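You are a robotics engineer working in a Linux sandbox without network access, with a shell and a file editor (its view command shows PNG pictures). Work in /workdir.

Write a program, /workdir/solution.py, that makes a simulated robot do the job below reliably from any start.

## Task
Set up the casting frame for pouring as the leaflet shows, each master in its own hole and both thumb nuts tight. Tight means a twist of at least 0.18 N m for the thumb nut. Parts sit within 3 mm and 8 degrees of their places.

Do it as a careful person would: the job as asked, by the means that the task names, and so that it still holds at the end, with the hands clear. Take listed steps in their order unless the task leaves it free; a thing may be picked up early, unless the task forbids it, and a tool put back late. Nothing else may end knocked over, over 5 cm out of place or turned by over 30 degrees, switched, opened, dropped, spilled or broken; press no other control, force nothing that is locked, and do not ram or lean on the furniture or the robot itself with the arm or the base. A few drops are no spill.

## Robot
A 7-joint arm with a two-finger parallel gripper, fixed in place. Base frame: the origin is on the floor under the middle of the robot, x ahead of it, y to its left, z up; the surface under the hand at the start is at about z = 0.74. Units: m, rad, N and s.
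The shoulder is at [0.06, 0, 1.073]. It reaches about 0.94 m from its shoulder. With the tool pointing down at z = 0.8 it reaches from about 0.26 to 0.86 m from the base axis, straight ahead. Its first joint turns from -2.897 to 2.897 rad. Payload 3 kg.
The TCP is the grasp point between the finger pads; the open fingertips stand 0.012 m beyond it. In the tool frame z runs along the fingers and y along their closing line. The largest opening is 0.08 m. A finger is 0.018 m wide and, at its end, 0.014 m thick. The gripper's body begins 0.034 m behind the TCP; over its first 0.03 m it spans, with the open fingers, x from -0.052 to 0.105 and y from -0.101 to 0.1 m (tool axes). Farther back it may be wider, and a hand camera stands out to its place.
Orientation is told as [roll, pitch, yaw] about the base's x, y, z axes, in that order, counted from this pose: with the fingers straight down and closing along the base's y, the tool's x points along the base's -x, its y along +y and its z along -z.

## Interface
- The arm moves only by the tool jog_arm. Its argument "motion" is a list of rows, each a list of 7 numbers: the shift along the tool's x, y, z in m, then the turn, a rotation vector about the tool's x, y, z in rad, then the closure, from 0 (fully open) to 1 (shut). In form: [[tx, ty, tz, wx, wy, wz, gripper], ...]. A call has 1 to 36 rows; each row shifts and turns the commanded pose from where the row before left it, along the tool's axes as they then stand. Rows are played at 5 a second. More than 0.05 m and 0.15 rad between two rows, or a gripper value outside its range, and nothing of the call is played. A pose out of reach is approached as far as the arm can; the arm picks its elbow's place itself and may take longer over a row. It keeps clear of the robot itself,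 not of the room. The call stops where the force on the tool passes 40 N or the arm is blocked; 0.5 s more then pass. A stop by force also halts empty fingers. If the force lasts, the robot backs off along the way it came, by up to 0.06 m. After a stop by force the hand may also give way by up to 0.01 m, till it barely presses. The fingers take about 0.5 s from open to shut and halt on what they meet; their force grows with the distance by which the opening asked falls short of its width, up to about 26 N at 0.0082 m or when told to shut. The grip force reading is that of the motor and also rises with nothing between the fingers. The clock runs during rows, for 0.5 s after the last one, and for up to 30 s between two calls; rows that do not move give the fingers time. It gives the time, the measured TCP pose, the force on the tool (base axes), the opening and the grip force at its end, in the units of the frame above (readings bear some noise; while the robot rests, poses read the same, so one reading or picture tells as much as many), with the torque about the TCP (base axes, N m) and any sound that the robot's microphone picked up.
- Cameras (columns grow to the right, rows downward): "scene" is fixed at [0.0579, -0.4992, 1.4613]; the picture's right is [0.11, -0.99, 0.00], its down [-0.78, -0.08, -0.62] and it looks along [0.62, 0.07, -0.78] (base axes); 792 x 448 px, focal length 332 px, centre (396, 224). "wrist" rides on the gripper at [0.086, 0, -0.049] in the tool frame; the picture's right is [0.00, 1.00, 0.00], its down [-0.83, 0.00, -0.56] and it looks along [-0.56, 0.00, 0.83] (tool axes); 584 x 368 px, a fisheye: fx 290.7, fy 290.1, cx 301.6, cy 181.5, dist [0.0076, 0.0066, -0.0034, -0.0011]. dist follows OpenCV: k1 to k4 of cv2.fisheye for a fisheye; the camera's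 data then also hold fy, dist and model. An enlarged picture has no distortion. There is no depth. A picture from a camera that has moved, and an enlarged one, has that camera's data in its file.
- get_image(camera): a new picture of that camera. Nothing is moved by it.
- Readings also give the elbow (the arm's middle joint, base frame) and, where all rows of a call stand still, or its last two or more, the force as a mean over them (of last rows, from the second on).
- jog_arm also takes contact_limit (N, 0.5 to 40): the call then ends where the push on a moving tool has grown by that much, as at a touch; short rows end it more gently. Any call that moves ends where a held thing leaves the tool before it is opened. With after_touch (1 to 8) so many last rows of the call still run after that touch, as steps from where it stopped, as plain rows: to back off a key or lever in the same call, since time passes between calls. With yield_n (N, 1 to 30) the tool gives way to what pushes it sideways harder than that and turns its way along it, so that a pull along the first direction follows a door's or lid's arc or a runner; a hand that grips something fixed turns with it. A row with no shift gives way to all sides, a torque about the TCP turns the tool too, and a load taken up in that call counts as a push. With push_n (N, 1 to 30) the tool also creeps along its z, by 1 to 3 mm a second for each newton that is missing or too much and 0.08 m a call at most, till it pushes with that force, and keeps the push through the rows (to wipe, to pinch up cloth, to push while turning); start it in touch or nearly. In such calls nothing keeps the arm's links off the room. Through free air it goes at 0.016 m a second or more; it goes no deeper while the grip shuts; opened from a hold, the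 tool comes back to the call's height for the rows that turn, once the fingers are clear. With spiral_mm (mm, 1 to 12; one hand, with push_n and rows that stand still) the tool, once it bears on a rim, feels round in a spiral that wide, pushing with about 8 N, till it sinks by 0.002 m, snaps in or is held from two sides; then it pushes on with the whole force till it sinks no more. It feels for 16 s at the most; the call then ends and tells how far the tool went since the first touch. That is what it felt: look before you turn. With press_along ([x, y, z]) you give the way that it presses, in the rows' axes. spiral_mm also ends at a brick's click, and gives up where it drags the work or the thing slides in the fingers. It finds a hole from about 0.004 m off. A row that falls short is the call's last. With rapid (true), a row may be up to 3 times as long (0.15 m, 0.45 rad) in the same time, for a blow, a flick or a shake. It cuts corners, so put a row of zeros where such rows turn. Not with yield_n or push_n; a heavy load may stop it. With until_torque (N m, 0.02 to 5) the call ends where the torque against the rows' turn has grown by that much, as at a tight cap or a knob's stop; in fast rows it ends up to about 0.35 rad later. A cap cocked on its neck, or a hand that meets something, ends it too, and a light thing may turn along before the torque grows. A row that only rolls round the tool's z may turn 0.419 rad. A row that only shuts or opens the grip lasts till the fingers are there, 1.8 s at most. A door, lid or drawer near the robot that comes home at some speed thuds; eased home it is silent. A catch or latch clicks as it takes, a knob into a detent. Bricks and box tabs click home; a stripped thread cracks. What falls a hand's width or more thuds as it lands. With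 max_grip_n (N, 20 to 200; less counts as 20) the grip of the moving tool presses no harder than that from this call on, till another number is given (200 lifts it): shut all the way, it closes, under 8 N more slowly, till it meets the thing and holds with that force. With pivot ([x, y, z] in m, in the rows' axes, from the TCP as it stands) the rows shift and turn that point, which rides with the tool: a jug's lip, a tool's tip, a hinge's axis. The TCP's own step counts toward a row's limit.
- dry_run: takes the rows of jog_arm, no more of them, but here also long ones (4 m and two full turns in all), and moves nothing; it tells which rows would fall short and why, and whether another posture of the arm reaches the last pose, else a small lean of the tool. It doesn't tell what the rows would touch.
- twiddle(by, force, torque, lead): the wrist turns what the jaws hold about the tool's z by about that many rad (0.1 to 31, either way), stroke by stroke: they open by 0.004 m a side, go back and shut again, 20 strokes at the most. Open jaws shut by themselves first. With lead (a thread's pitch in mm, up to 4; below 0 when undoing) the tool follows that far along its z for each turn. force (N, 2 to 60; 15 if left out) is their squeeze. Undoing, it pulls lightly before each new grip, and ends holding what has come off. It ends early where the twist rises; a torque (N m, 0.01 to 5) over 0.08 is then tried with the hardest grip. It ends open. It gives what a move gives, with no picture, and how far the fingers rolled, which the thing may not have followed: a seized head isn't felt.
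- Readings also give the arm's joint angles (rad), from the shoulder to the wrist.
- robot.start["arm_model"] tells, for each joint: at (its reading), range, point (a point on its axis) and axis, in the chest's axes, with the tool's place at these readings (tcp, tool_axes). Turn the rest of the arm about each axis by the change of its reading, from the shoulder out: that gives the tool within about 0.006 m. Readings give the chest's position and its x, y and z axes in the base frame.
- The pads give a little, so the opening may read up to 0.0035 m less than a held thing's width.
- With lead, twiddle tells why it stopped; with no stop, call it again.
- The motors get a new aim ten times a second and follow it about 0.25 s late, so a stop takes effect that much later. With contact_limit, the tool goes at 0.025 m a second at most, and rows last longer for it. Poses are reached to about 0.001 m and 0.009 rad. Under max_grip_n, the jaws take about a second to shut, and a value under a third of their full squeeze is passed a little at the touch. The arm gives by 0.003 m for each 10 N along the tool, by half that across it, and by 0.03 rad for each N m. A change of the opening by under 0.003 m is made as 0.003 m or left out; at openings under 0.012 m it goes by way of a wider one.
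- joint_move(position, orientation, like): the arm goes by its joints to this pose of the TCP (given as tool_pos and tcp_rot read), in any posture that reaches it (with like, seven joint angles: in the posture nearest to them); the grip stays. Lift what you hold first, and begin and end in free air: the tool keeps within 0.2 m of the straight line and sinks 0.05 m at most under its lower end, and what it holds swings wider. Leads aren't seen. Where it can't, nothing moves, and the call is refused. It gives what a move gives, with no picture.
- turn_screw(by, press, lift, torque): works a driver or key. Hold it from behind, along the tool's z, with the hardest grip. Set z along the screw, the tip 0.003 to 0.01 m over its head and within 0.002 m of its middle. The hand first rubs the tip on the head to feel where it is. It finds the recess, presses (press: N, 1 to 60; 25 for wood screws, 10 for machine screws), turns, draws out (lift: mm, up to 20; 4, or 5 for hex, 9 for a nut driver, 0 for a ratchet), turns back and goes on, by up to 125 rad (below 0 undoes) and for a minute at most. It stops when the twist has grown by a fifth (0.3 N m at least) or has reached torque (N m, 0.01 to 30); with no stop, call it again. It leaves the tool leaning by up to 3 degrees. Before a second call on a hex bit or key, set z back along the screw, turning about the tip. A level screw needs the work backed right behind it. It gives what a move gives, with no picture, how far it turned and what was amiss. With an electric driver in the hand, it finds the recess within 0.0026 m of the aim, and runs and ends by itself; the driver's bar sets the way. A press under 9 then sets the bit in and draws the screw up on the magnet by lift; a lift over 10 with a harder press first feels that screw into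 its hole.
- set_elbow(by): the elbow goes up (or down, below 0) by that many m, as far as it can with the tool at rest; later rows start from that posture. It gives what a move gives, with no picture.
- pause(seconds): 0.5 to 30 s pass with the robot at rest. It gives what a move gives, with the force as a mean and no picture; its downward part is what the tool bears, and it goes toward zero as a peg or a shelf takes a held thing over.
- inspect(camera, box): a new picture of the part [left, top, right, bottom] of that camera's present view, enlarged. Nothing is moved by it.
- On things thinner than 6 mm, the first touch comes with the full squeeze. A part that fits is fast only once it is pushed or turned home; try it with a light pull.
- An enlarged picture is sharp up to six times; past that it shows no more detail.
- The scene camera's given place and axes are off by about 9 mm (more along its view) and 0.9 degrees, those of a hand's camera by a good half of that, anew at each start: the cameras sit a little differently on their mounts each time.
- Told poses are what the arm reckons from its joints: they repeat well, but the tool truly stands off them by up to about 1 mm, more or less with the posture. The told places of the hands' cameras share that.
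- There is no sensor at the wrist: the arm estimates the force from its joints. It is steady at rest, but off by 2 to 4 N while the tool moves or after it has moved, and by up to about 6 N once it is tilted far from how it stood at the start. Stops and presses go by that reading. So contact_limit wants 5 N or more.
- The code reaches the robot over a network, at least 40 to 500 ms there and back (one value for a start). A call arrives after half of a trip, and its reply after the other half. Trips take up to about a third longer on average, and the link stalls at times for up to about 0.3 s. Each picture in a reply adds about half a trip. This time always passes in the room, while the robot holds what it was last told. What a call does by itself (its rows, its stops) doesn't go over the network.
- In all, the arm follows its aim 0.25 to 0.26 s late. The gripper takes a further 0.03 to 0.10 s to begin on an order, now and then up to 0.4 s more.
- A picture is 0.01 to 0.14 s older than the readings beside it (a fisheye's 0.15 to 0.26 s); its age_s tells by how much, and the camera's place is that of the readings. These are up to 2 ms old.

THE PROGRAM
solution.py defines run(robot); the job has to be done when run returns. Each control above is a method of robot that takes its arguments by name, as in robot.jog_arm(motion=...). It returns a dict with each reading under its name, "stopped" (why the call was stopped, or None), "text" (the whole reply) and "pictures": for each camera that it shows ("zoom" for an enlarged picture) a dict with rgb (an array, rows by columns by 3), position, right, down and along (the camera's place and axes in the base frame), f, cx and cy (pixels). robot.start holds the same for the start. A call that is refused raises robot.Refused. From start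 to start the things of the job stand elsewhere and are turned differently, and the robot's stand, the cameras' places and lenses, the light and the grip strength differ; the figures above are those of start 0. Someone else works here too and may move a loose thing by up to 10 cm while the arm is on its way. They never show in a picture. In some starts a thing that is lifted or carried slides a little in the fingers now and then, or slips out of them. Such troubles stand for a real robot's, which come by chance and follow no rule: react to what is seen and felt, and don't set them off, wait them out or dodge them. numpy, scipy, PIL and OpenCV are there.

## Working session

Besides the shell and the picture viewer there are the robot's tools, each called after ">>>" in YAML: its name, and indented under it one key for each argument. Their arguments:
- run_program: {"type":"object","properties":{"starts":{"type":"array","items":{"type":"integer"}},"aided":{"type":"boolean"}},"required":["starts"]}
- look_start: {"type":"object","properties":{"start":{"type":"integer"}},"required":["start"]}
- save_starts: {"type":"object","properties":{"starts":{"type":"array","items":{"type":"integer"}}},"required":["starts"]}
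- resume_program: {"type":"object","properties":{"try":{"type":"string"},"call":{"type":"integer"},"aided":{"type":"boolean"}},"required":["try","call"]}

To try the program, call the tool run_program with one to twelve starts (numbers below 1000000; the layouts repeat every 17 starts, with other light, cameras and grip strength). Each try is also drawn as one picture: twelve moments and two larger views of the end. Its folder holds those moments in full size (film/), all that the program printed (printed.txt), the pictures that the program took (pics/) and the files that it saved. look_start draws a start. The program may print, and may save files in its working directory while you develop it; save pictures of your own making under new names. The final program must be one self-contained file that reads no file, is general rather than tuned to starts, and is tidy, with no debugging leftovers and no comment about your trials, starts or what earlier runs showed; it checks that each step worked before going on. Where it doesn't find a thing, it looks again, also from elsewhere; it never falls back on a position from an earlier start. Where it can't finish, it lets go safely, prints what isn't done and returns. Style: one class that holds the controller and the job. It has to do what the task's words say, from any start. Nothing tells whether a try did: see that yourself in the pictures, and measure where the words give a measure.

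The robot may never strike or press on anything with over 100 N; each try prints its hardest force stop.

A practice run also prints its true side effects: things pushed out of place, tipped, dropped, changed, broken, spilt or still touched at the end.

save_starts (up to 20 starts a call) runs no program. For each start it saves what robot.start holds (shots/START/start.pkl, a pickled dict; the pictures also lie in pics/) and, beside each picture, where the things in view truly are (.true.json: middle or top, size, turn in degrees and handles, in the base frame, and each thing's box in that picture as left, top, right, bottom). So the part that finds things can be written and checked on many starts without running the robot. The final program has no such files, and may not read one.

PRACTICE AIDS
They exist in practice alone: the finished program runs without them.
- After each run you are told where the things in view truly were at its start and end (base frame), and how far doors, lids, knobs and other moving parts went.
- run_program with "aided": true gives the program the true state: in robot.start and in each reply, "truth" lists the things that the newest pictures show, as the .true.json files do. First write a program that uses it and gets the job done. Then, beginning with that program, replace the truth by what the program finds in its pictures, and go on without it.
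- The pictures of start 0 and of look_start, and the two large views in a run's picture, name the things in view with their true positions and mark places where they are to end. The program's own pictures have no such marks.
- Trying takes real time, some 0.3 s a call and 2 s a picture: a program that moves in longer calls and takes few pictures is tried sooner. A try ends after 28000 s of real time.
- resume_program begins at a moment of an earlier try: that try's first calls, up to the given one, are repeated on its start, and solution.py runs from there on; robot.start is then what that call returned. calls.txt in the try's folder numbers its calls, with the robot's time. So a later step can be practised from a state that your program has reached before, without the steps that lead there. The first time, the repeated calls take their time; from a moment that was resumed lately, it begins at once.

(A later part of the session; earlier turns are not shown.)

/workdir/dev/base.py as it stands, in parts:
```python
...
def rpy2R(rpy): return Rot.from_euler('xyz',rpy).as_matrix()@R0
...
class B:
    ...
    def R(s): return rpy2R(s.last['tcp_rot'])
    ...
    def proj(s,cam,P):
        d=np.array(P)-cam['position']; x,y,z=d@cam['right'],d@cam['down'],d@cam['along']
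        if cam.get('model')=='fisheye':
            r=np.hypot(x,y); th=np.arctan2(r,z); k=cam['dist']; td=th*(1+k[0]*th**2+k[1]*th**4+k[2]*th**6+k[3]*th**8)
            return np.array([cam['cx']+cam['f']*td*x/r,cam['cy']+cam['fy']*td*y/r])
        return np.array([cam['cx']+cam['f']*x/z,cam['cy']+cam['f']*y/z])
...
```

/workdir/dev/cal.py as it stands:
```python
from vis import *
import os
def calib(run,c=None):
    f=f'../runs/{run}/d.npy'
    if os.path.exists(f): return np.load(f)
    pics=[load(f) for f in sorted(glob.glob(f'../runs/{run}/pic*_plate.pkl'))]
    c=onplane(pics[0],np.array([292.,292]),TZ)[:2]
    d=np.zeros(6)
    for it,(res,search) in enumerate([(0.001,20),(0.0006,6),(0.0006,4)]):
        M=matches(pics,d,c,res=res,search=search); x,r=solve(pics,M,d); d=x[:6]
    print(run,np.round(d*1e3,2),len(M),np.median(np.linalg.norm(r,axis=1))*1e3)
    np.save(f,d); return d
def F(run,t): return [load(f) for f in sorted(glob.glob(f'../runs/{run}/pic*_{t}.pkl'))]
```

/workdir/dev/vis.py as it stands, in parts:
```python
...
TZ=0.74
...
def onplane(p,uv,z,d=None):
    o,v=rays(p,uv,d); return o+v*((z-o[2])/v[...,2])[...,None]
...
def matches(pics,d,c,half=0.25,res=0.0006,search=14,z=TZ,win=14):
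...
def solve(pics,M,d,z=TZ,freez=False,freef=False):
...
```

View /workdir/m.png

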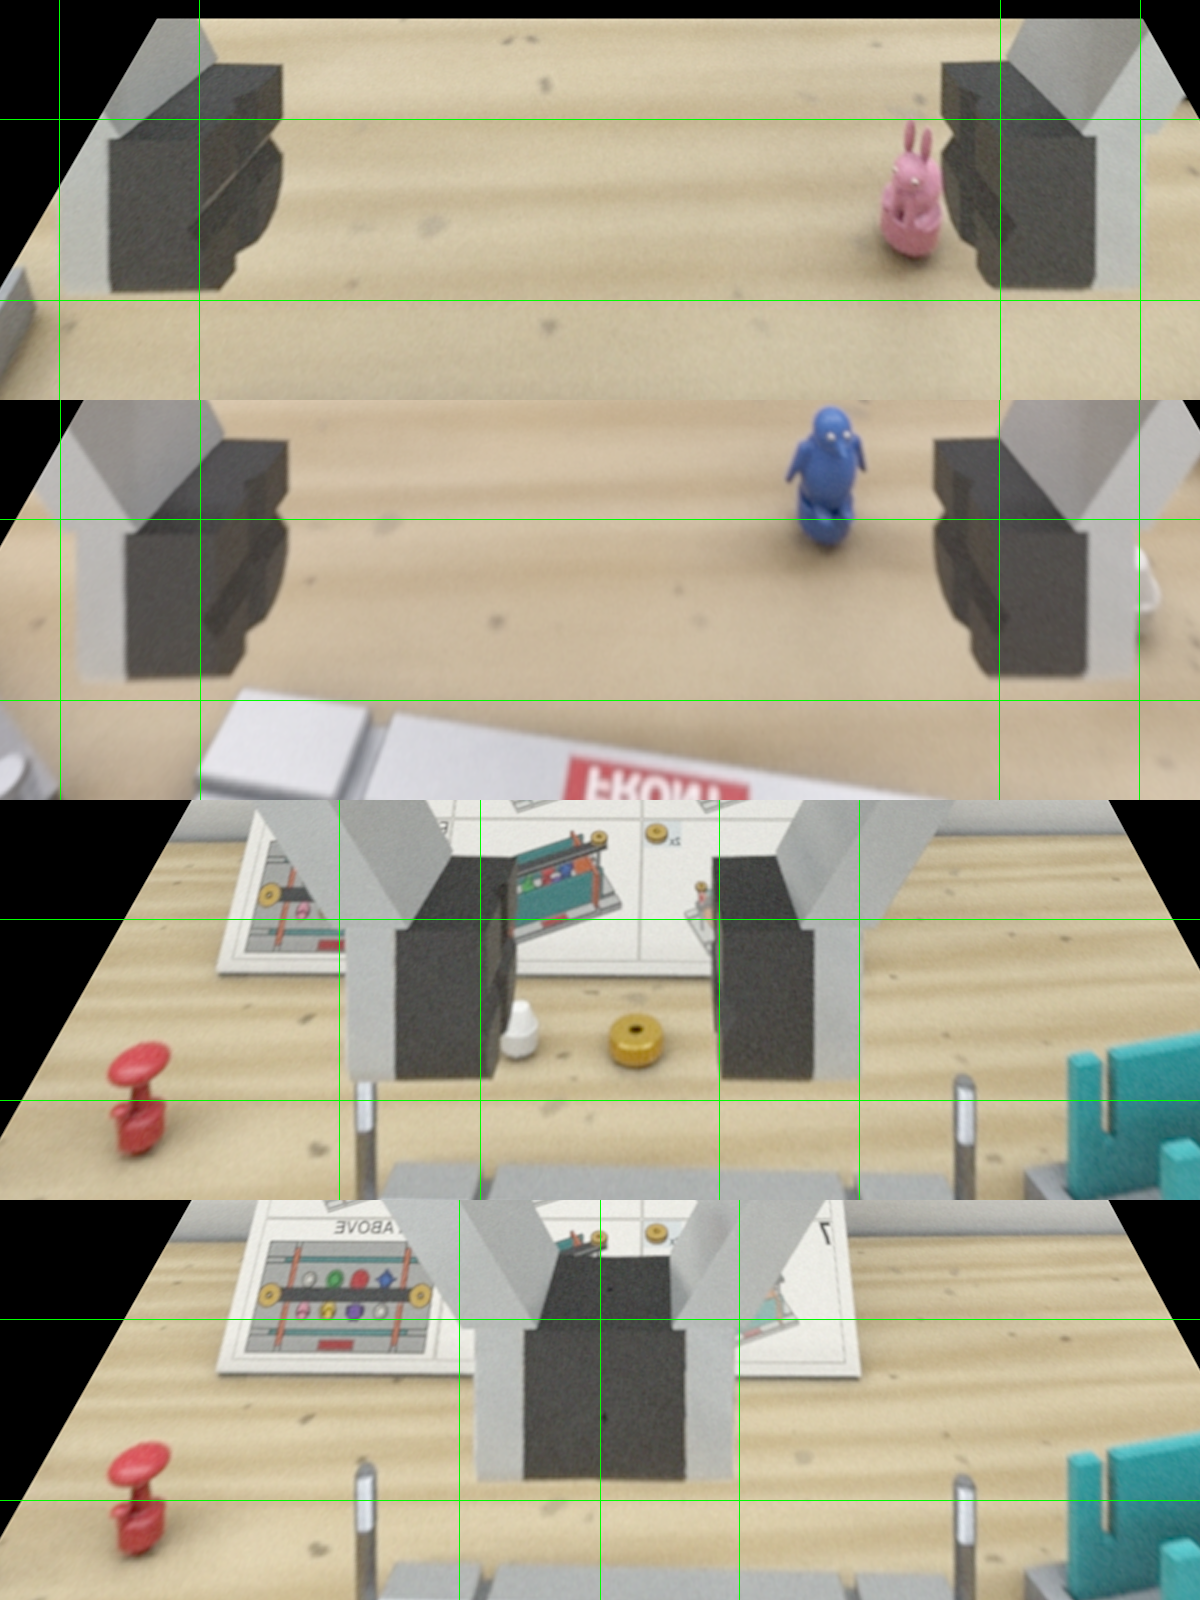

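```bash
cd /workdir/dev; cat > t6.py <<'EOF'
from cal import *
from base import rpy2R
np.set_printoptions(precision=2,suppress=True,linewidth=170)
for run,tag in[('009_start0','plate'),('007_start0','full'),('009_start0','fing')]:
  for p in F(run,tag)[:5]:
    d=calib('009_start0'); R=rpy2R(p['read']['tcp_rot']); t=np.array(p['read']['tool_pos']); w=p['read']['width']
    res=0.0001
    y,z=np.meshgrid(np.arange(-0.06,0.06,res),np.arange(-0.018,0.022,res))
    uv=proj(p,np.stack([0*y+0.0088,y,z],-1)@R.T+t,d).astype(np.float32); im=cv2.remap(p['rgb'].mean(2).astype(np.float32),uv[...,0],uv[...,1],cv2.INTER_CUBIC)
    o=[]
    for s in(-1,1):
        c=int((s*(w/2+0.004)+0.06)/res); pr=im[250:330,c-15:c+15].mean(1); o.append((np.argmax(np.gradient(pr))+250)*0.1-18)
        pr=im[200:260].mean(0); g=np.gradient(pr)*s; c=int((s*(w/2+0.0085)+0.06)/res); o.append((np.argmax(g[c-25:c+25])+c-25)*0.1-60-s*w*500)
    print(tag,w,np.array(o),p['f'],p['cx'],p['cy'],R.T@(p['o']-t)*1e3,R.T@p['A'][:,2]*1000)
EOF
python3 t6.py
```

```text
plate 0.0801 [10.2  -8.05 10.2   8.85] 420.4 295.5 295.3 [ 85.1   0.  -48.6] [-561.01   -0.8   827.81]
plate 0.0801 [10.5  -8.75 10.3   8.95] 420.4 295.5 295.3 [ 85.69  -0.33 -48.92] [-560.36    0.25  828.25]
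plate 0.0801 [10.4  -8.95 10.1   8.65] 420.4 295.5 295.3 [ 85.73  -0.62 -48.92] [-561.79    1.34  827.28]
plate 0.0801 [10.8  -9.35 10.9   9.15] 420.4 295.5 295.3 [ 86.49  -0.61 -48.51] [-562.35    1.79  826.9 ]
plate 0.0801 [11.2  -9.15 10.9   9.45] 420.4 295.5 295.3 [ 86.66  -0.17 -48.49] [-563.32    0.6   826.24]
full 0.0801 [10.   -8.05  9.9   8.75] 290.7 301.6 181.5 [ 85.    0.1 -48.7] [-561.56   -0.82  827.44]
full 0.0801 [10.3  -8.75 10.2   8.45] 290.7 301.6 181.5 [ 85.24  -0.52 -48.81] [-560.11    0.2   828.42]
full 0.0801 [10.6  -9.65 10.2   8.15] 290.7 301.6 181.5 [ 85.79  -1.12 -48.93] [-561.08    1.39  827.76]
full 0.0801 [11.   -9.75 10.9   8.85] 290.7 301.6 181.5 [ 86.6   -0.72 -48.56] [-562.77    1.57  826.61]
full 0.0801 [11.6  -9.35 11.3   9.35] 290.7 301.6 181.5 [ 86.77  -0.15 -48.14] [-564.34    0.66  825.54]
fing 0.0801 [10.1  -8.05 10.    8.65] 436.3 295.7 95.5 [ 84.95   0.07 -48.75] [-560.37   -2.4   828.24]
fing 0.048 [10.  -8.4 10.   9.1] 436.3 295.7 95.5 [ 84.95   0.07 -48.75] [-560.3    -2.4   828.29]
fing 0.024 [10.  -8.6 10.1  9.4] 436.3 295.7 95.5 [ 84.95   0.07 -48.75] [-560.28   -2.31  828.3 ]
fing 0.0 [ 9.9 -7.7 10.1  8.5] 436.3 295.7 95.5 [ 84.95   0.07 -48.75] [-560.28   -2.31  828.3 ]
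```

```bash
cd /workdir/dev; cat > t7.py <<'EOF'
from cal import *
from base import rpy2R
np.set_printoptions(precision=2,suppress=True,linewidth=170)
A0=np.array([[0,1,0],[-0.8271,0,-0.562],[-0.562,0,0.8271]]).T
for run in['008_start12','009_start0']:
    pics=F(run,'plate'); d=calib(run); c=onplane(pics[0],np.array([292.,292]),TZ)[:2]
    M=matches(pics,d,c,search=4)
    for mode in(0,1,-1):
        ps=[]
        for p in pics:
            R=rpy2R(p['read']['tcp_rot']); t=np.array(p['read']['tool_pos']); q=dict(p)
            e=t+R@[0.086,0,-0.049]-p['o']; w=Rot.from_matrix(R@A0@p['A'].T).as_rotvec()
            q['o']=p['o']+mode*e; q['A']=Rot.from_rotvec(mode*w).as_matrix()@p['A']; ps.append(q)
            if mode==0: print('   ',e*1e3,w*1e3,np.array(p['read']['joint angles']))
        x,r=solve(ps,M,d);print(mode,x*1e3,np.median(np.linalg.norm(r,axis=1))*1e3)
EOF
python3 t7.py
```

```text
    [-0.7   0.87  1.27] [-1.23  0.06 -0.31] [-0.05  0.04  0.04  2.35 -0.    0.74 -0.01]
    [-0.36  0.47  1.06] [-1.24 -1.3   0.76] [-0.07  0.27  0.06  2.03 -0.19  0.99 -0.7 ]
    [-0.06  0.77  1.06] [-1.81 -0.34  0.49] [-0.07  0.31  0.11  2.05 -0.45  0.85 -1.22]
    [0.27 0.56 1.02] [-0.84 -1.53 -0.3 ] [-0.32  0.36  0.28  1.98 -0.23  0.75 -2.3 ]
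    [0.44 0.5  1.19] [ 0.34 -2.13  1.27] [-0.47  0.26  0.44  2.26 -0.25  0.36 -2.98]
    [-0.01 -0.01  1.13] [-1.13 -0.52  0.38] [-0.31  0.28  0.17  2.18  0.07  0.66 -1.41]
    [0.03 1.19 1.15] [-0.48 -0.95  0.24] [ 0.01  0.27 -0.02  2.03  0.18  0.99  0.68]
    [-0.21  0.99  1.02] [ 0.17 -2.12  0.77] [ 0.01  0.31 -0.07  2.04  0.42  0.86  1.21]
    [0.05 0.7  1.13] [-0.8  -1.    0.39] [-0.06  0.7   0.07  1.27 -0.04  1.72  0.01]
0 [  2.89   3.08 -10.65 -11.2    5.73  -0.51 740.     0.  ] 0.37869486384353895
1 [  2.73   3.18 -11.09 -11.22   6.01  -0.18 740.     0.  ] 0.37901813177398064
-1 [  2.95   3.04 -10.33 -11.06   5.67  -1.14 740.     0.  ] 0.5736918115393728
    [-0.9  0.   0.4] [ 0.87 -1.22  0.15] [-0.04  0.02 -0.05  2.38  0.    0.74 -0.09]
    [-0.43  0.02  0.13] [ 1.07 -1.77  0.6 ] [-0.06  0.25 -0.02  2.06 -0.18  0.97 -0.77]
    [-0.62 -0.23  0.16] [ 0.27 -1.65  0.79] [-0.05  0.28  0.03  2.09 -0.43  0.81 -1.28]
    [-0.81 -0.09  0.44] [ 1.2  -1.64 -0.1 ] [-0.31  0.34  0.2   2.   -0.18  0.74 -2.39]
    [-0.78 -0.17  0.29] [ 0.89 -1.58  0.84] [-0.46  0.24  0.38  2.29 -0.17  0.34 -3.1 ]
    [-0.83 -0.16  0.38] [-0.02  0.12  0.18] [-0.31  0.28  0.1   2.18  0.12  0.68 -1.51]
    [-0.79  0.12  0.23] [ 2.5  -1.21 -1.03] [ 0.01  0.25 -0.08  2.05  0.18  0.99  0.62]
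    [-0.72 -0.41  0.62] [ 2.17 -1.8   0.26] [-0.    0.3  -0.13  2.06  0.44  0.87  1.14]
    [-0.94 -0.11  0.17] [ 0.97 -2.02 -0.48] [-0.07  0.68  0.02  1.3  -0.04  1.71 -0.05]
0 [  6.08  -2.94  -0.09  -5.95  -2.86   0.31 740.     0.  ] 0.2977873711320391
1 [  5.18  -2.87  -1.62  -5.58   0.17  -5.86 740.     0.  ] 0.42080931252041465
-1 [  6.88  -2.98   1.86  -6.24  -5.62   6.01 740.     0.  ] 0.7011705120807139
```

```bash
cd /workdir; ls; ls dev runs; cat dev/base.py
```

```text
dev
m.png
m0.png
m1.png
m2.png
pics
runs
shots
solution.py
start0
dev:
base.py
cal.py
d007_full.npy
d007_plate.npy
fitm.py
fitp.py
m1.py
model_cat.json
model_cone.json
model_mushroom.json
model_owl.json
model_pawn.json
model_penguin.json
model_rabbit.json
mont.py
sil.py
t1.py
t2.py
t3.py
t4.py
t5.py
t6.py
t7.py
vis.py

runs:
002_start1
003_start0
004_start0
005_start0
006_start1
006_start13
006_start18
006_start2
006_start3
006_start4
006_start5
006_start7
006_start8
007_start0
008_start12
009_start0
import numpy as np, pickle, time, cv2
from scipy.spatial.transform import Rotation as Rot
R0=np.diag([-1.,1,-1])
def rpy2R(rpy): return Rot.from_euler('xyz',rpy).as_matrix()@R0
def R2rpy(R): return Rot.from_matrix(R@R0).as_euler('xyz')
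def down(yaw,pitch=0,roll=0): return rpy2R([roll,pitch,yaw])
class B:
    def __init__(s,robot):
        s.r=robot; s.last=robot.start; s.g=0; s.n=0
    @property
    def p(s): return np.array(s.last['tool_pos'])
    @property
    def R(s): return rpy2R(s.last['tcp_rot'])
    def rows(s,p,R,step=0.045,astep=0.14,p0=None,R0_=None):
        p0=s.p if p0 is None else p0; Ra=s.R if R0_ is None else R0_
        rv=Rot.from_matrix(Ra.T@R).as_rotvec()
        n=int(max(1,np.ceil(np.linalg.norm(p-p0)/step),np.ceil(np.linalg.norm(rv)/astep)))
        out=[];Rc=Ra
        for i in range(n):
            out.append([*(Rc.T@(p-p0)/n),*(rv/n),s.g]); Rc=Rc@Rot.from_rotvec(rv/n).as_matrix()
        return [[float(x) for x in r] for r in out]
    def go(s,p,R=None,step=0.045,astep=0.14,**kw):
        R=s.R if R is None else R
        rows=s.rows(np.array(p,float),R,step,astep)
        while rows:
            t=time.time()
            s.last=s.r.jog_arm(motion=rows[:36],**kw); rows=rows[36:]
            s.log('go',p,time.time()-t)
        return s.last
    def log(s,*a):
        l=s.last
        print(*a,'->',l['time_s'],l['tool_pos'],l['tcp_rot'],'F',l['force'],'T',l['wrist_torque'],'w',l['width'],l['finger_force'],l['stopped'],list(l.get('pictures',{})))
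    def grip(s,g,**kw):
        s.g=g; s.last=s.r.jog_arm(motion=[[0,0,0,0,0,0,g]],**kw); s.log('grip',g); return s.last
    def zoom(s,box,cam='wrist',name=None):
        r=s.r.inspect(camera=cam,box=[int(b) for b in box]); p=r['pictures']['zoom']
        return p
    def look_at(s,P,dist,yaw,pitch,roll=0):
        R=down(yaw,pitch,roll)
        cam=np.array(P)-dist*(R@np.array([-0.56,0,0.83]))
        return s.go(cam-R@np.array([0.086,0,-0.049]),R)
    def proj(s,cam,P):
        d=np.array(P)-cam['position']; x,y,z=d@cam['right'],d@cam['down'],d@cam['along']
        if cam.get('model')=='fisheye':
            r=np.hypot(x,y); th=np.arctan2(r,z); k=cam['dist']; td=th*(1+k[0]*th**2+k[1]*th**4+k[2]*th**6+k[3]*th**8)
            return np.array([cam['cx']+cam['f']*td*x/r,cam['cy']+cam['fy']*td*y/r])
        return np.array([cam['cx']+cam['f']*x/z,cam['cy']+cam['f']*y/z])
    def wcam(s):
        c=dict(s.r.start['pictures']['wrist']); R=s.R
        c.update(position=s.p+R@[0.086,0,-0.049],right=R@[0,1,0],down=R@[-0.8277,0,-0.5611],along=R@[-0.5611,0,0.8277]); return c
    def settle(s): s.last=s.r.jog_arm(motion=[[0,0,0,0,0,0,s.g]]*2)
    def save(s,pic,tag):
        s.n+=1
        d=dict(pic); d['read']={k:v for k,v in s.last.items() if k not in('pictures','text')}; d['tag']=tag
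        pickle.dump(d,open(f'pic_{s.n:03d}_{tag}.pkl','wb'))
    def shot(s,tag,P=None,half=50,cam='wrist',box=None):
        t=time.time()
        if P is None and box is None: pic=s.r.get_image(camera=cam)['pictures'][cam]
        else:
            c=s.wcam() if cam=='wrist' else s.r.start['pictures']['scene']
            H,W=c['rgb'].shape[:2]
            if box is None:
                u,v=s.proj(c,P); hx=half*(1 if cam=='wrist' else W/H)
                u=np.clip(u,hx,W-hx); v=np.clip(v,half,H-half); box=[u-hx,v-half,u+hx,v+half]
            pic=s.zoom(box,cam)
        s.save(pic,tag); s.tp=time.time()-t; return pic
    def jm(s,p,R,like=None):
        kw={} if like is None else {'like':list(map(float,like))}
        s.last=s.r.joint_move(position=[float(x) for x in p],orientation=[float(x) for x in R2rpy(R)],**kw); s.log('jm')
    def fk(s,Q):
        m=s.r.start['arm_model']; Q=np.atleast_2d(Q); n=len(Q)
        R=np.tile(np.eye(3),(n,1,1)); t=np.zeros((n,3)); ax=[];pt=[]
        for j in range(7):
            a=np.array(m['axis'][j]);a=a/np.linalg.norm(a); p=np.array(m['point'][j])
            ax.append(R@a); pt.append(R@p+t)
            Rj=Rot.from_rotvec((Q[:,j]-m['at'][j])[:,None]*a).as_matrix()
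            t=t+np.einsum('nij,nj->ni',R,p-Rj@p); R=R@Rj
        c=np.array(s.r.start['chest position'])
        return R@np.array(m['tcp'])+t+c,R@np.array(m['tool_axes']).T,np.stack(ax,1),np.stack(pt,1)+c
    def ik(s,p,R,q0,margin=0.08):
        rg=np.array(s.r.start['arm_model']['range']); Q=np.atleast_2d(q0).copy()
        for it in range(60):
            P,Rr,ax,pt=s.fk(Q)
            e=np.c_[p-P,0.3*Rot.from_matrix(R@Rr.transpose(0,2,1)).as_rotvec()]
            J=np.concatenate([np.cross(ax,P[:,None]-pt),0.3*ax],2).transpose(0,2,1)
            dq=np.einsum('nji,nj->ni',J,np.linalg.solve(J@J.transpose(0,2,1)+1e-4*np.eye(6),e[...,None])[...,0])
            dq*=np.minimum(1,0.3/np.abs(dq).max(1,keepdims=True).clip(1e-9))
            Q=np.clip(Q+dq,rg[:,0]+margin,rg[:,1]-margin)
        return Q,np.linalg.norm(e,axis=1)
    def posture(s,p,R):
        az=np.arctan2(p[1],p[0])
        seeds=np.array([[az,0.3,0,2.0,q5,0.8,q7] for q5 in(-1.5,0,1.5) for q7 in(-3,-1.5,0,1.5)])
        Q,e=s.ik(p,R,seeds); ok=e<1e-3
        if not ok.any(): return None
        c=np.abs(Q[:,2])+0.3*np.abs(Q[:,4])+0.1*np.abs(Q[:,6]+0.78)+100*~ok
        return Q[np.argmin(c)]
    def view_pose(s,P,dist,yaw,pitch):
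        R=down(yaw,pitch); cam=np.array(P)-dist*(R@np.array([-0.56,0,0.83]))
        return cam-R@np.array([0.086,0,-0.049]),R
    def visit(s,p,R,zs=1.0):
        hi=np.array([p[0],p[1],max(p[2],zs)])
        q=s.posture(p,R)
        if q is None: return False
        Q,e=s.ik(hi,R,q)
        if e[0]>1e-3: return False
        if s.p[2]<zs-0.01: s.go([*s.p[:2],zs])
        try: s.jm(hi,R,Q[0])
        except s.r.Refused as e: print('refused',e); return False
        s.go(p,R); s.settle(); return np.linalg.norm(s.p-p)<0.02
```

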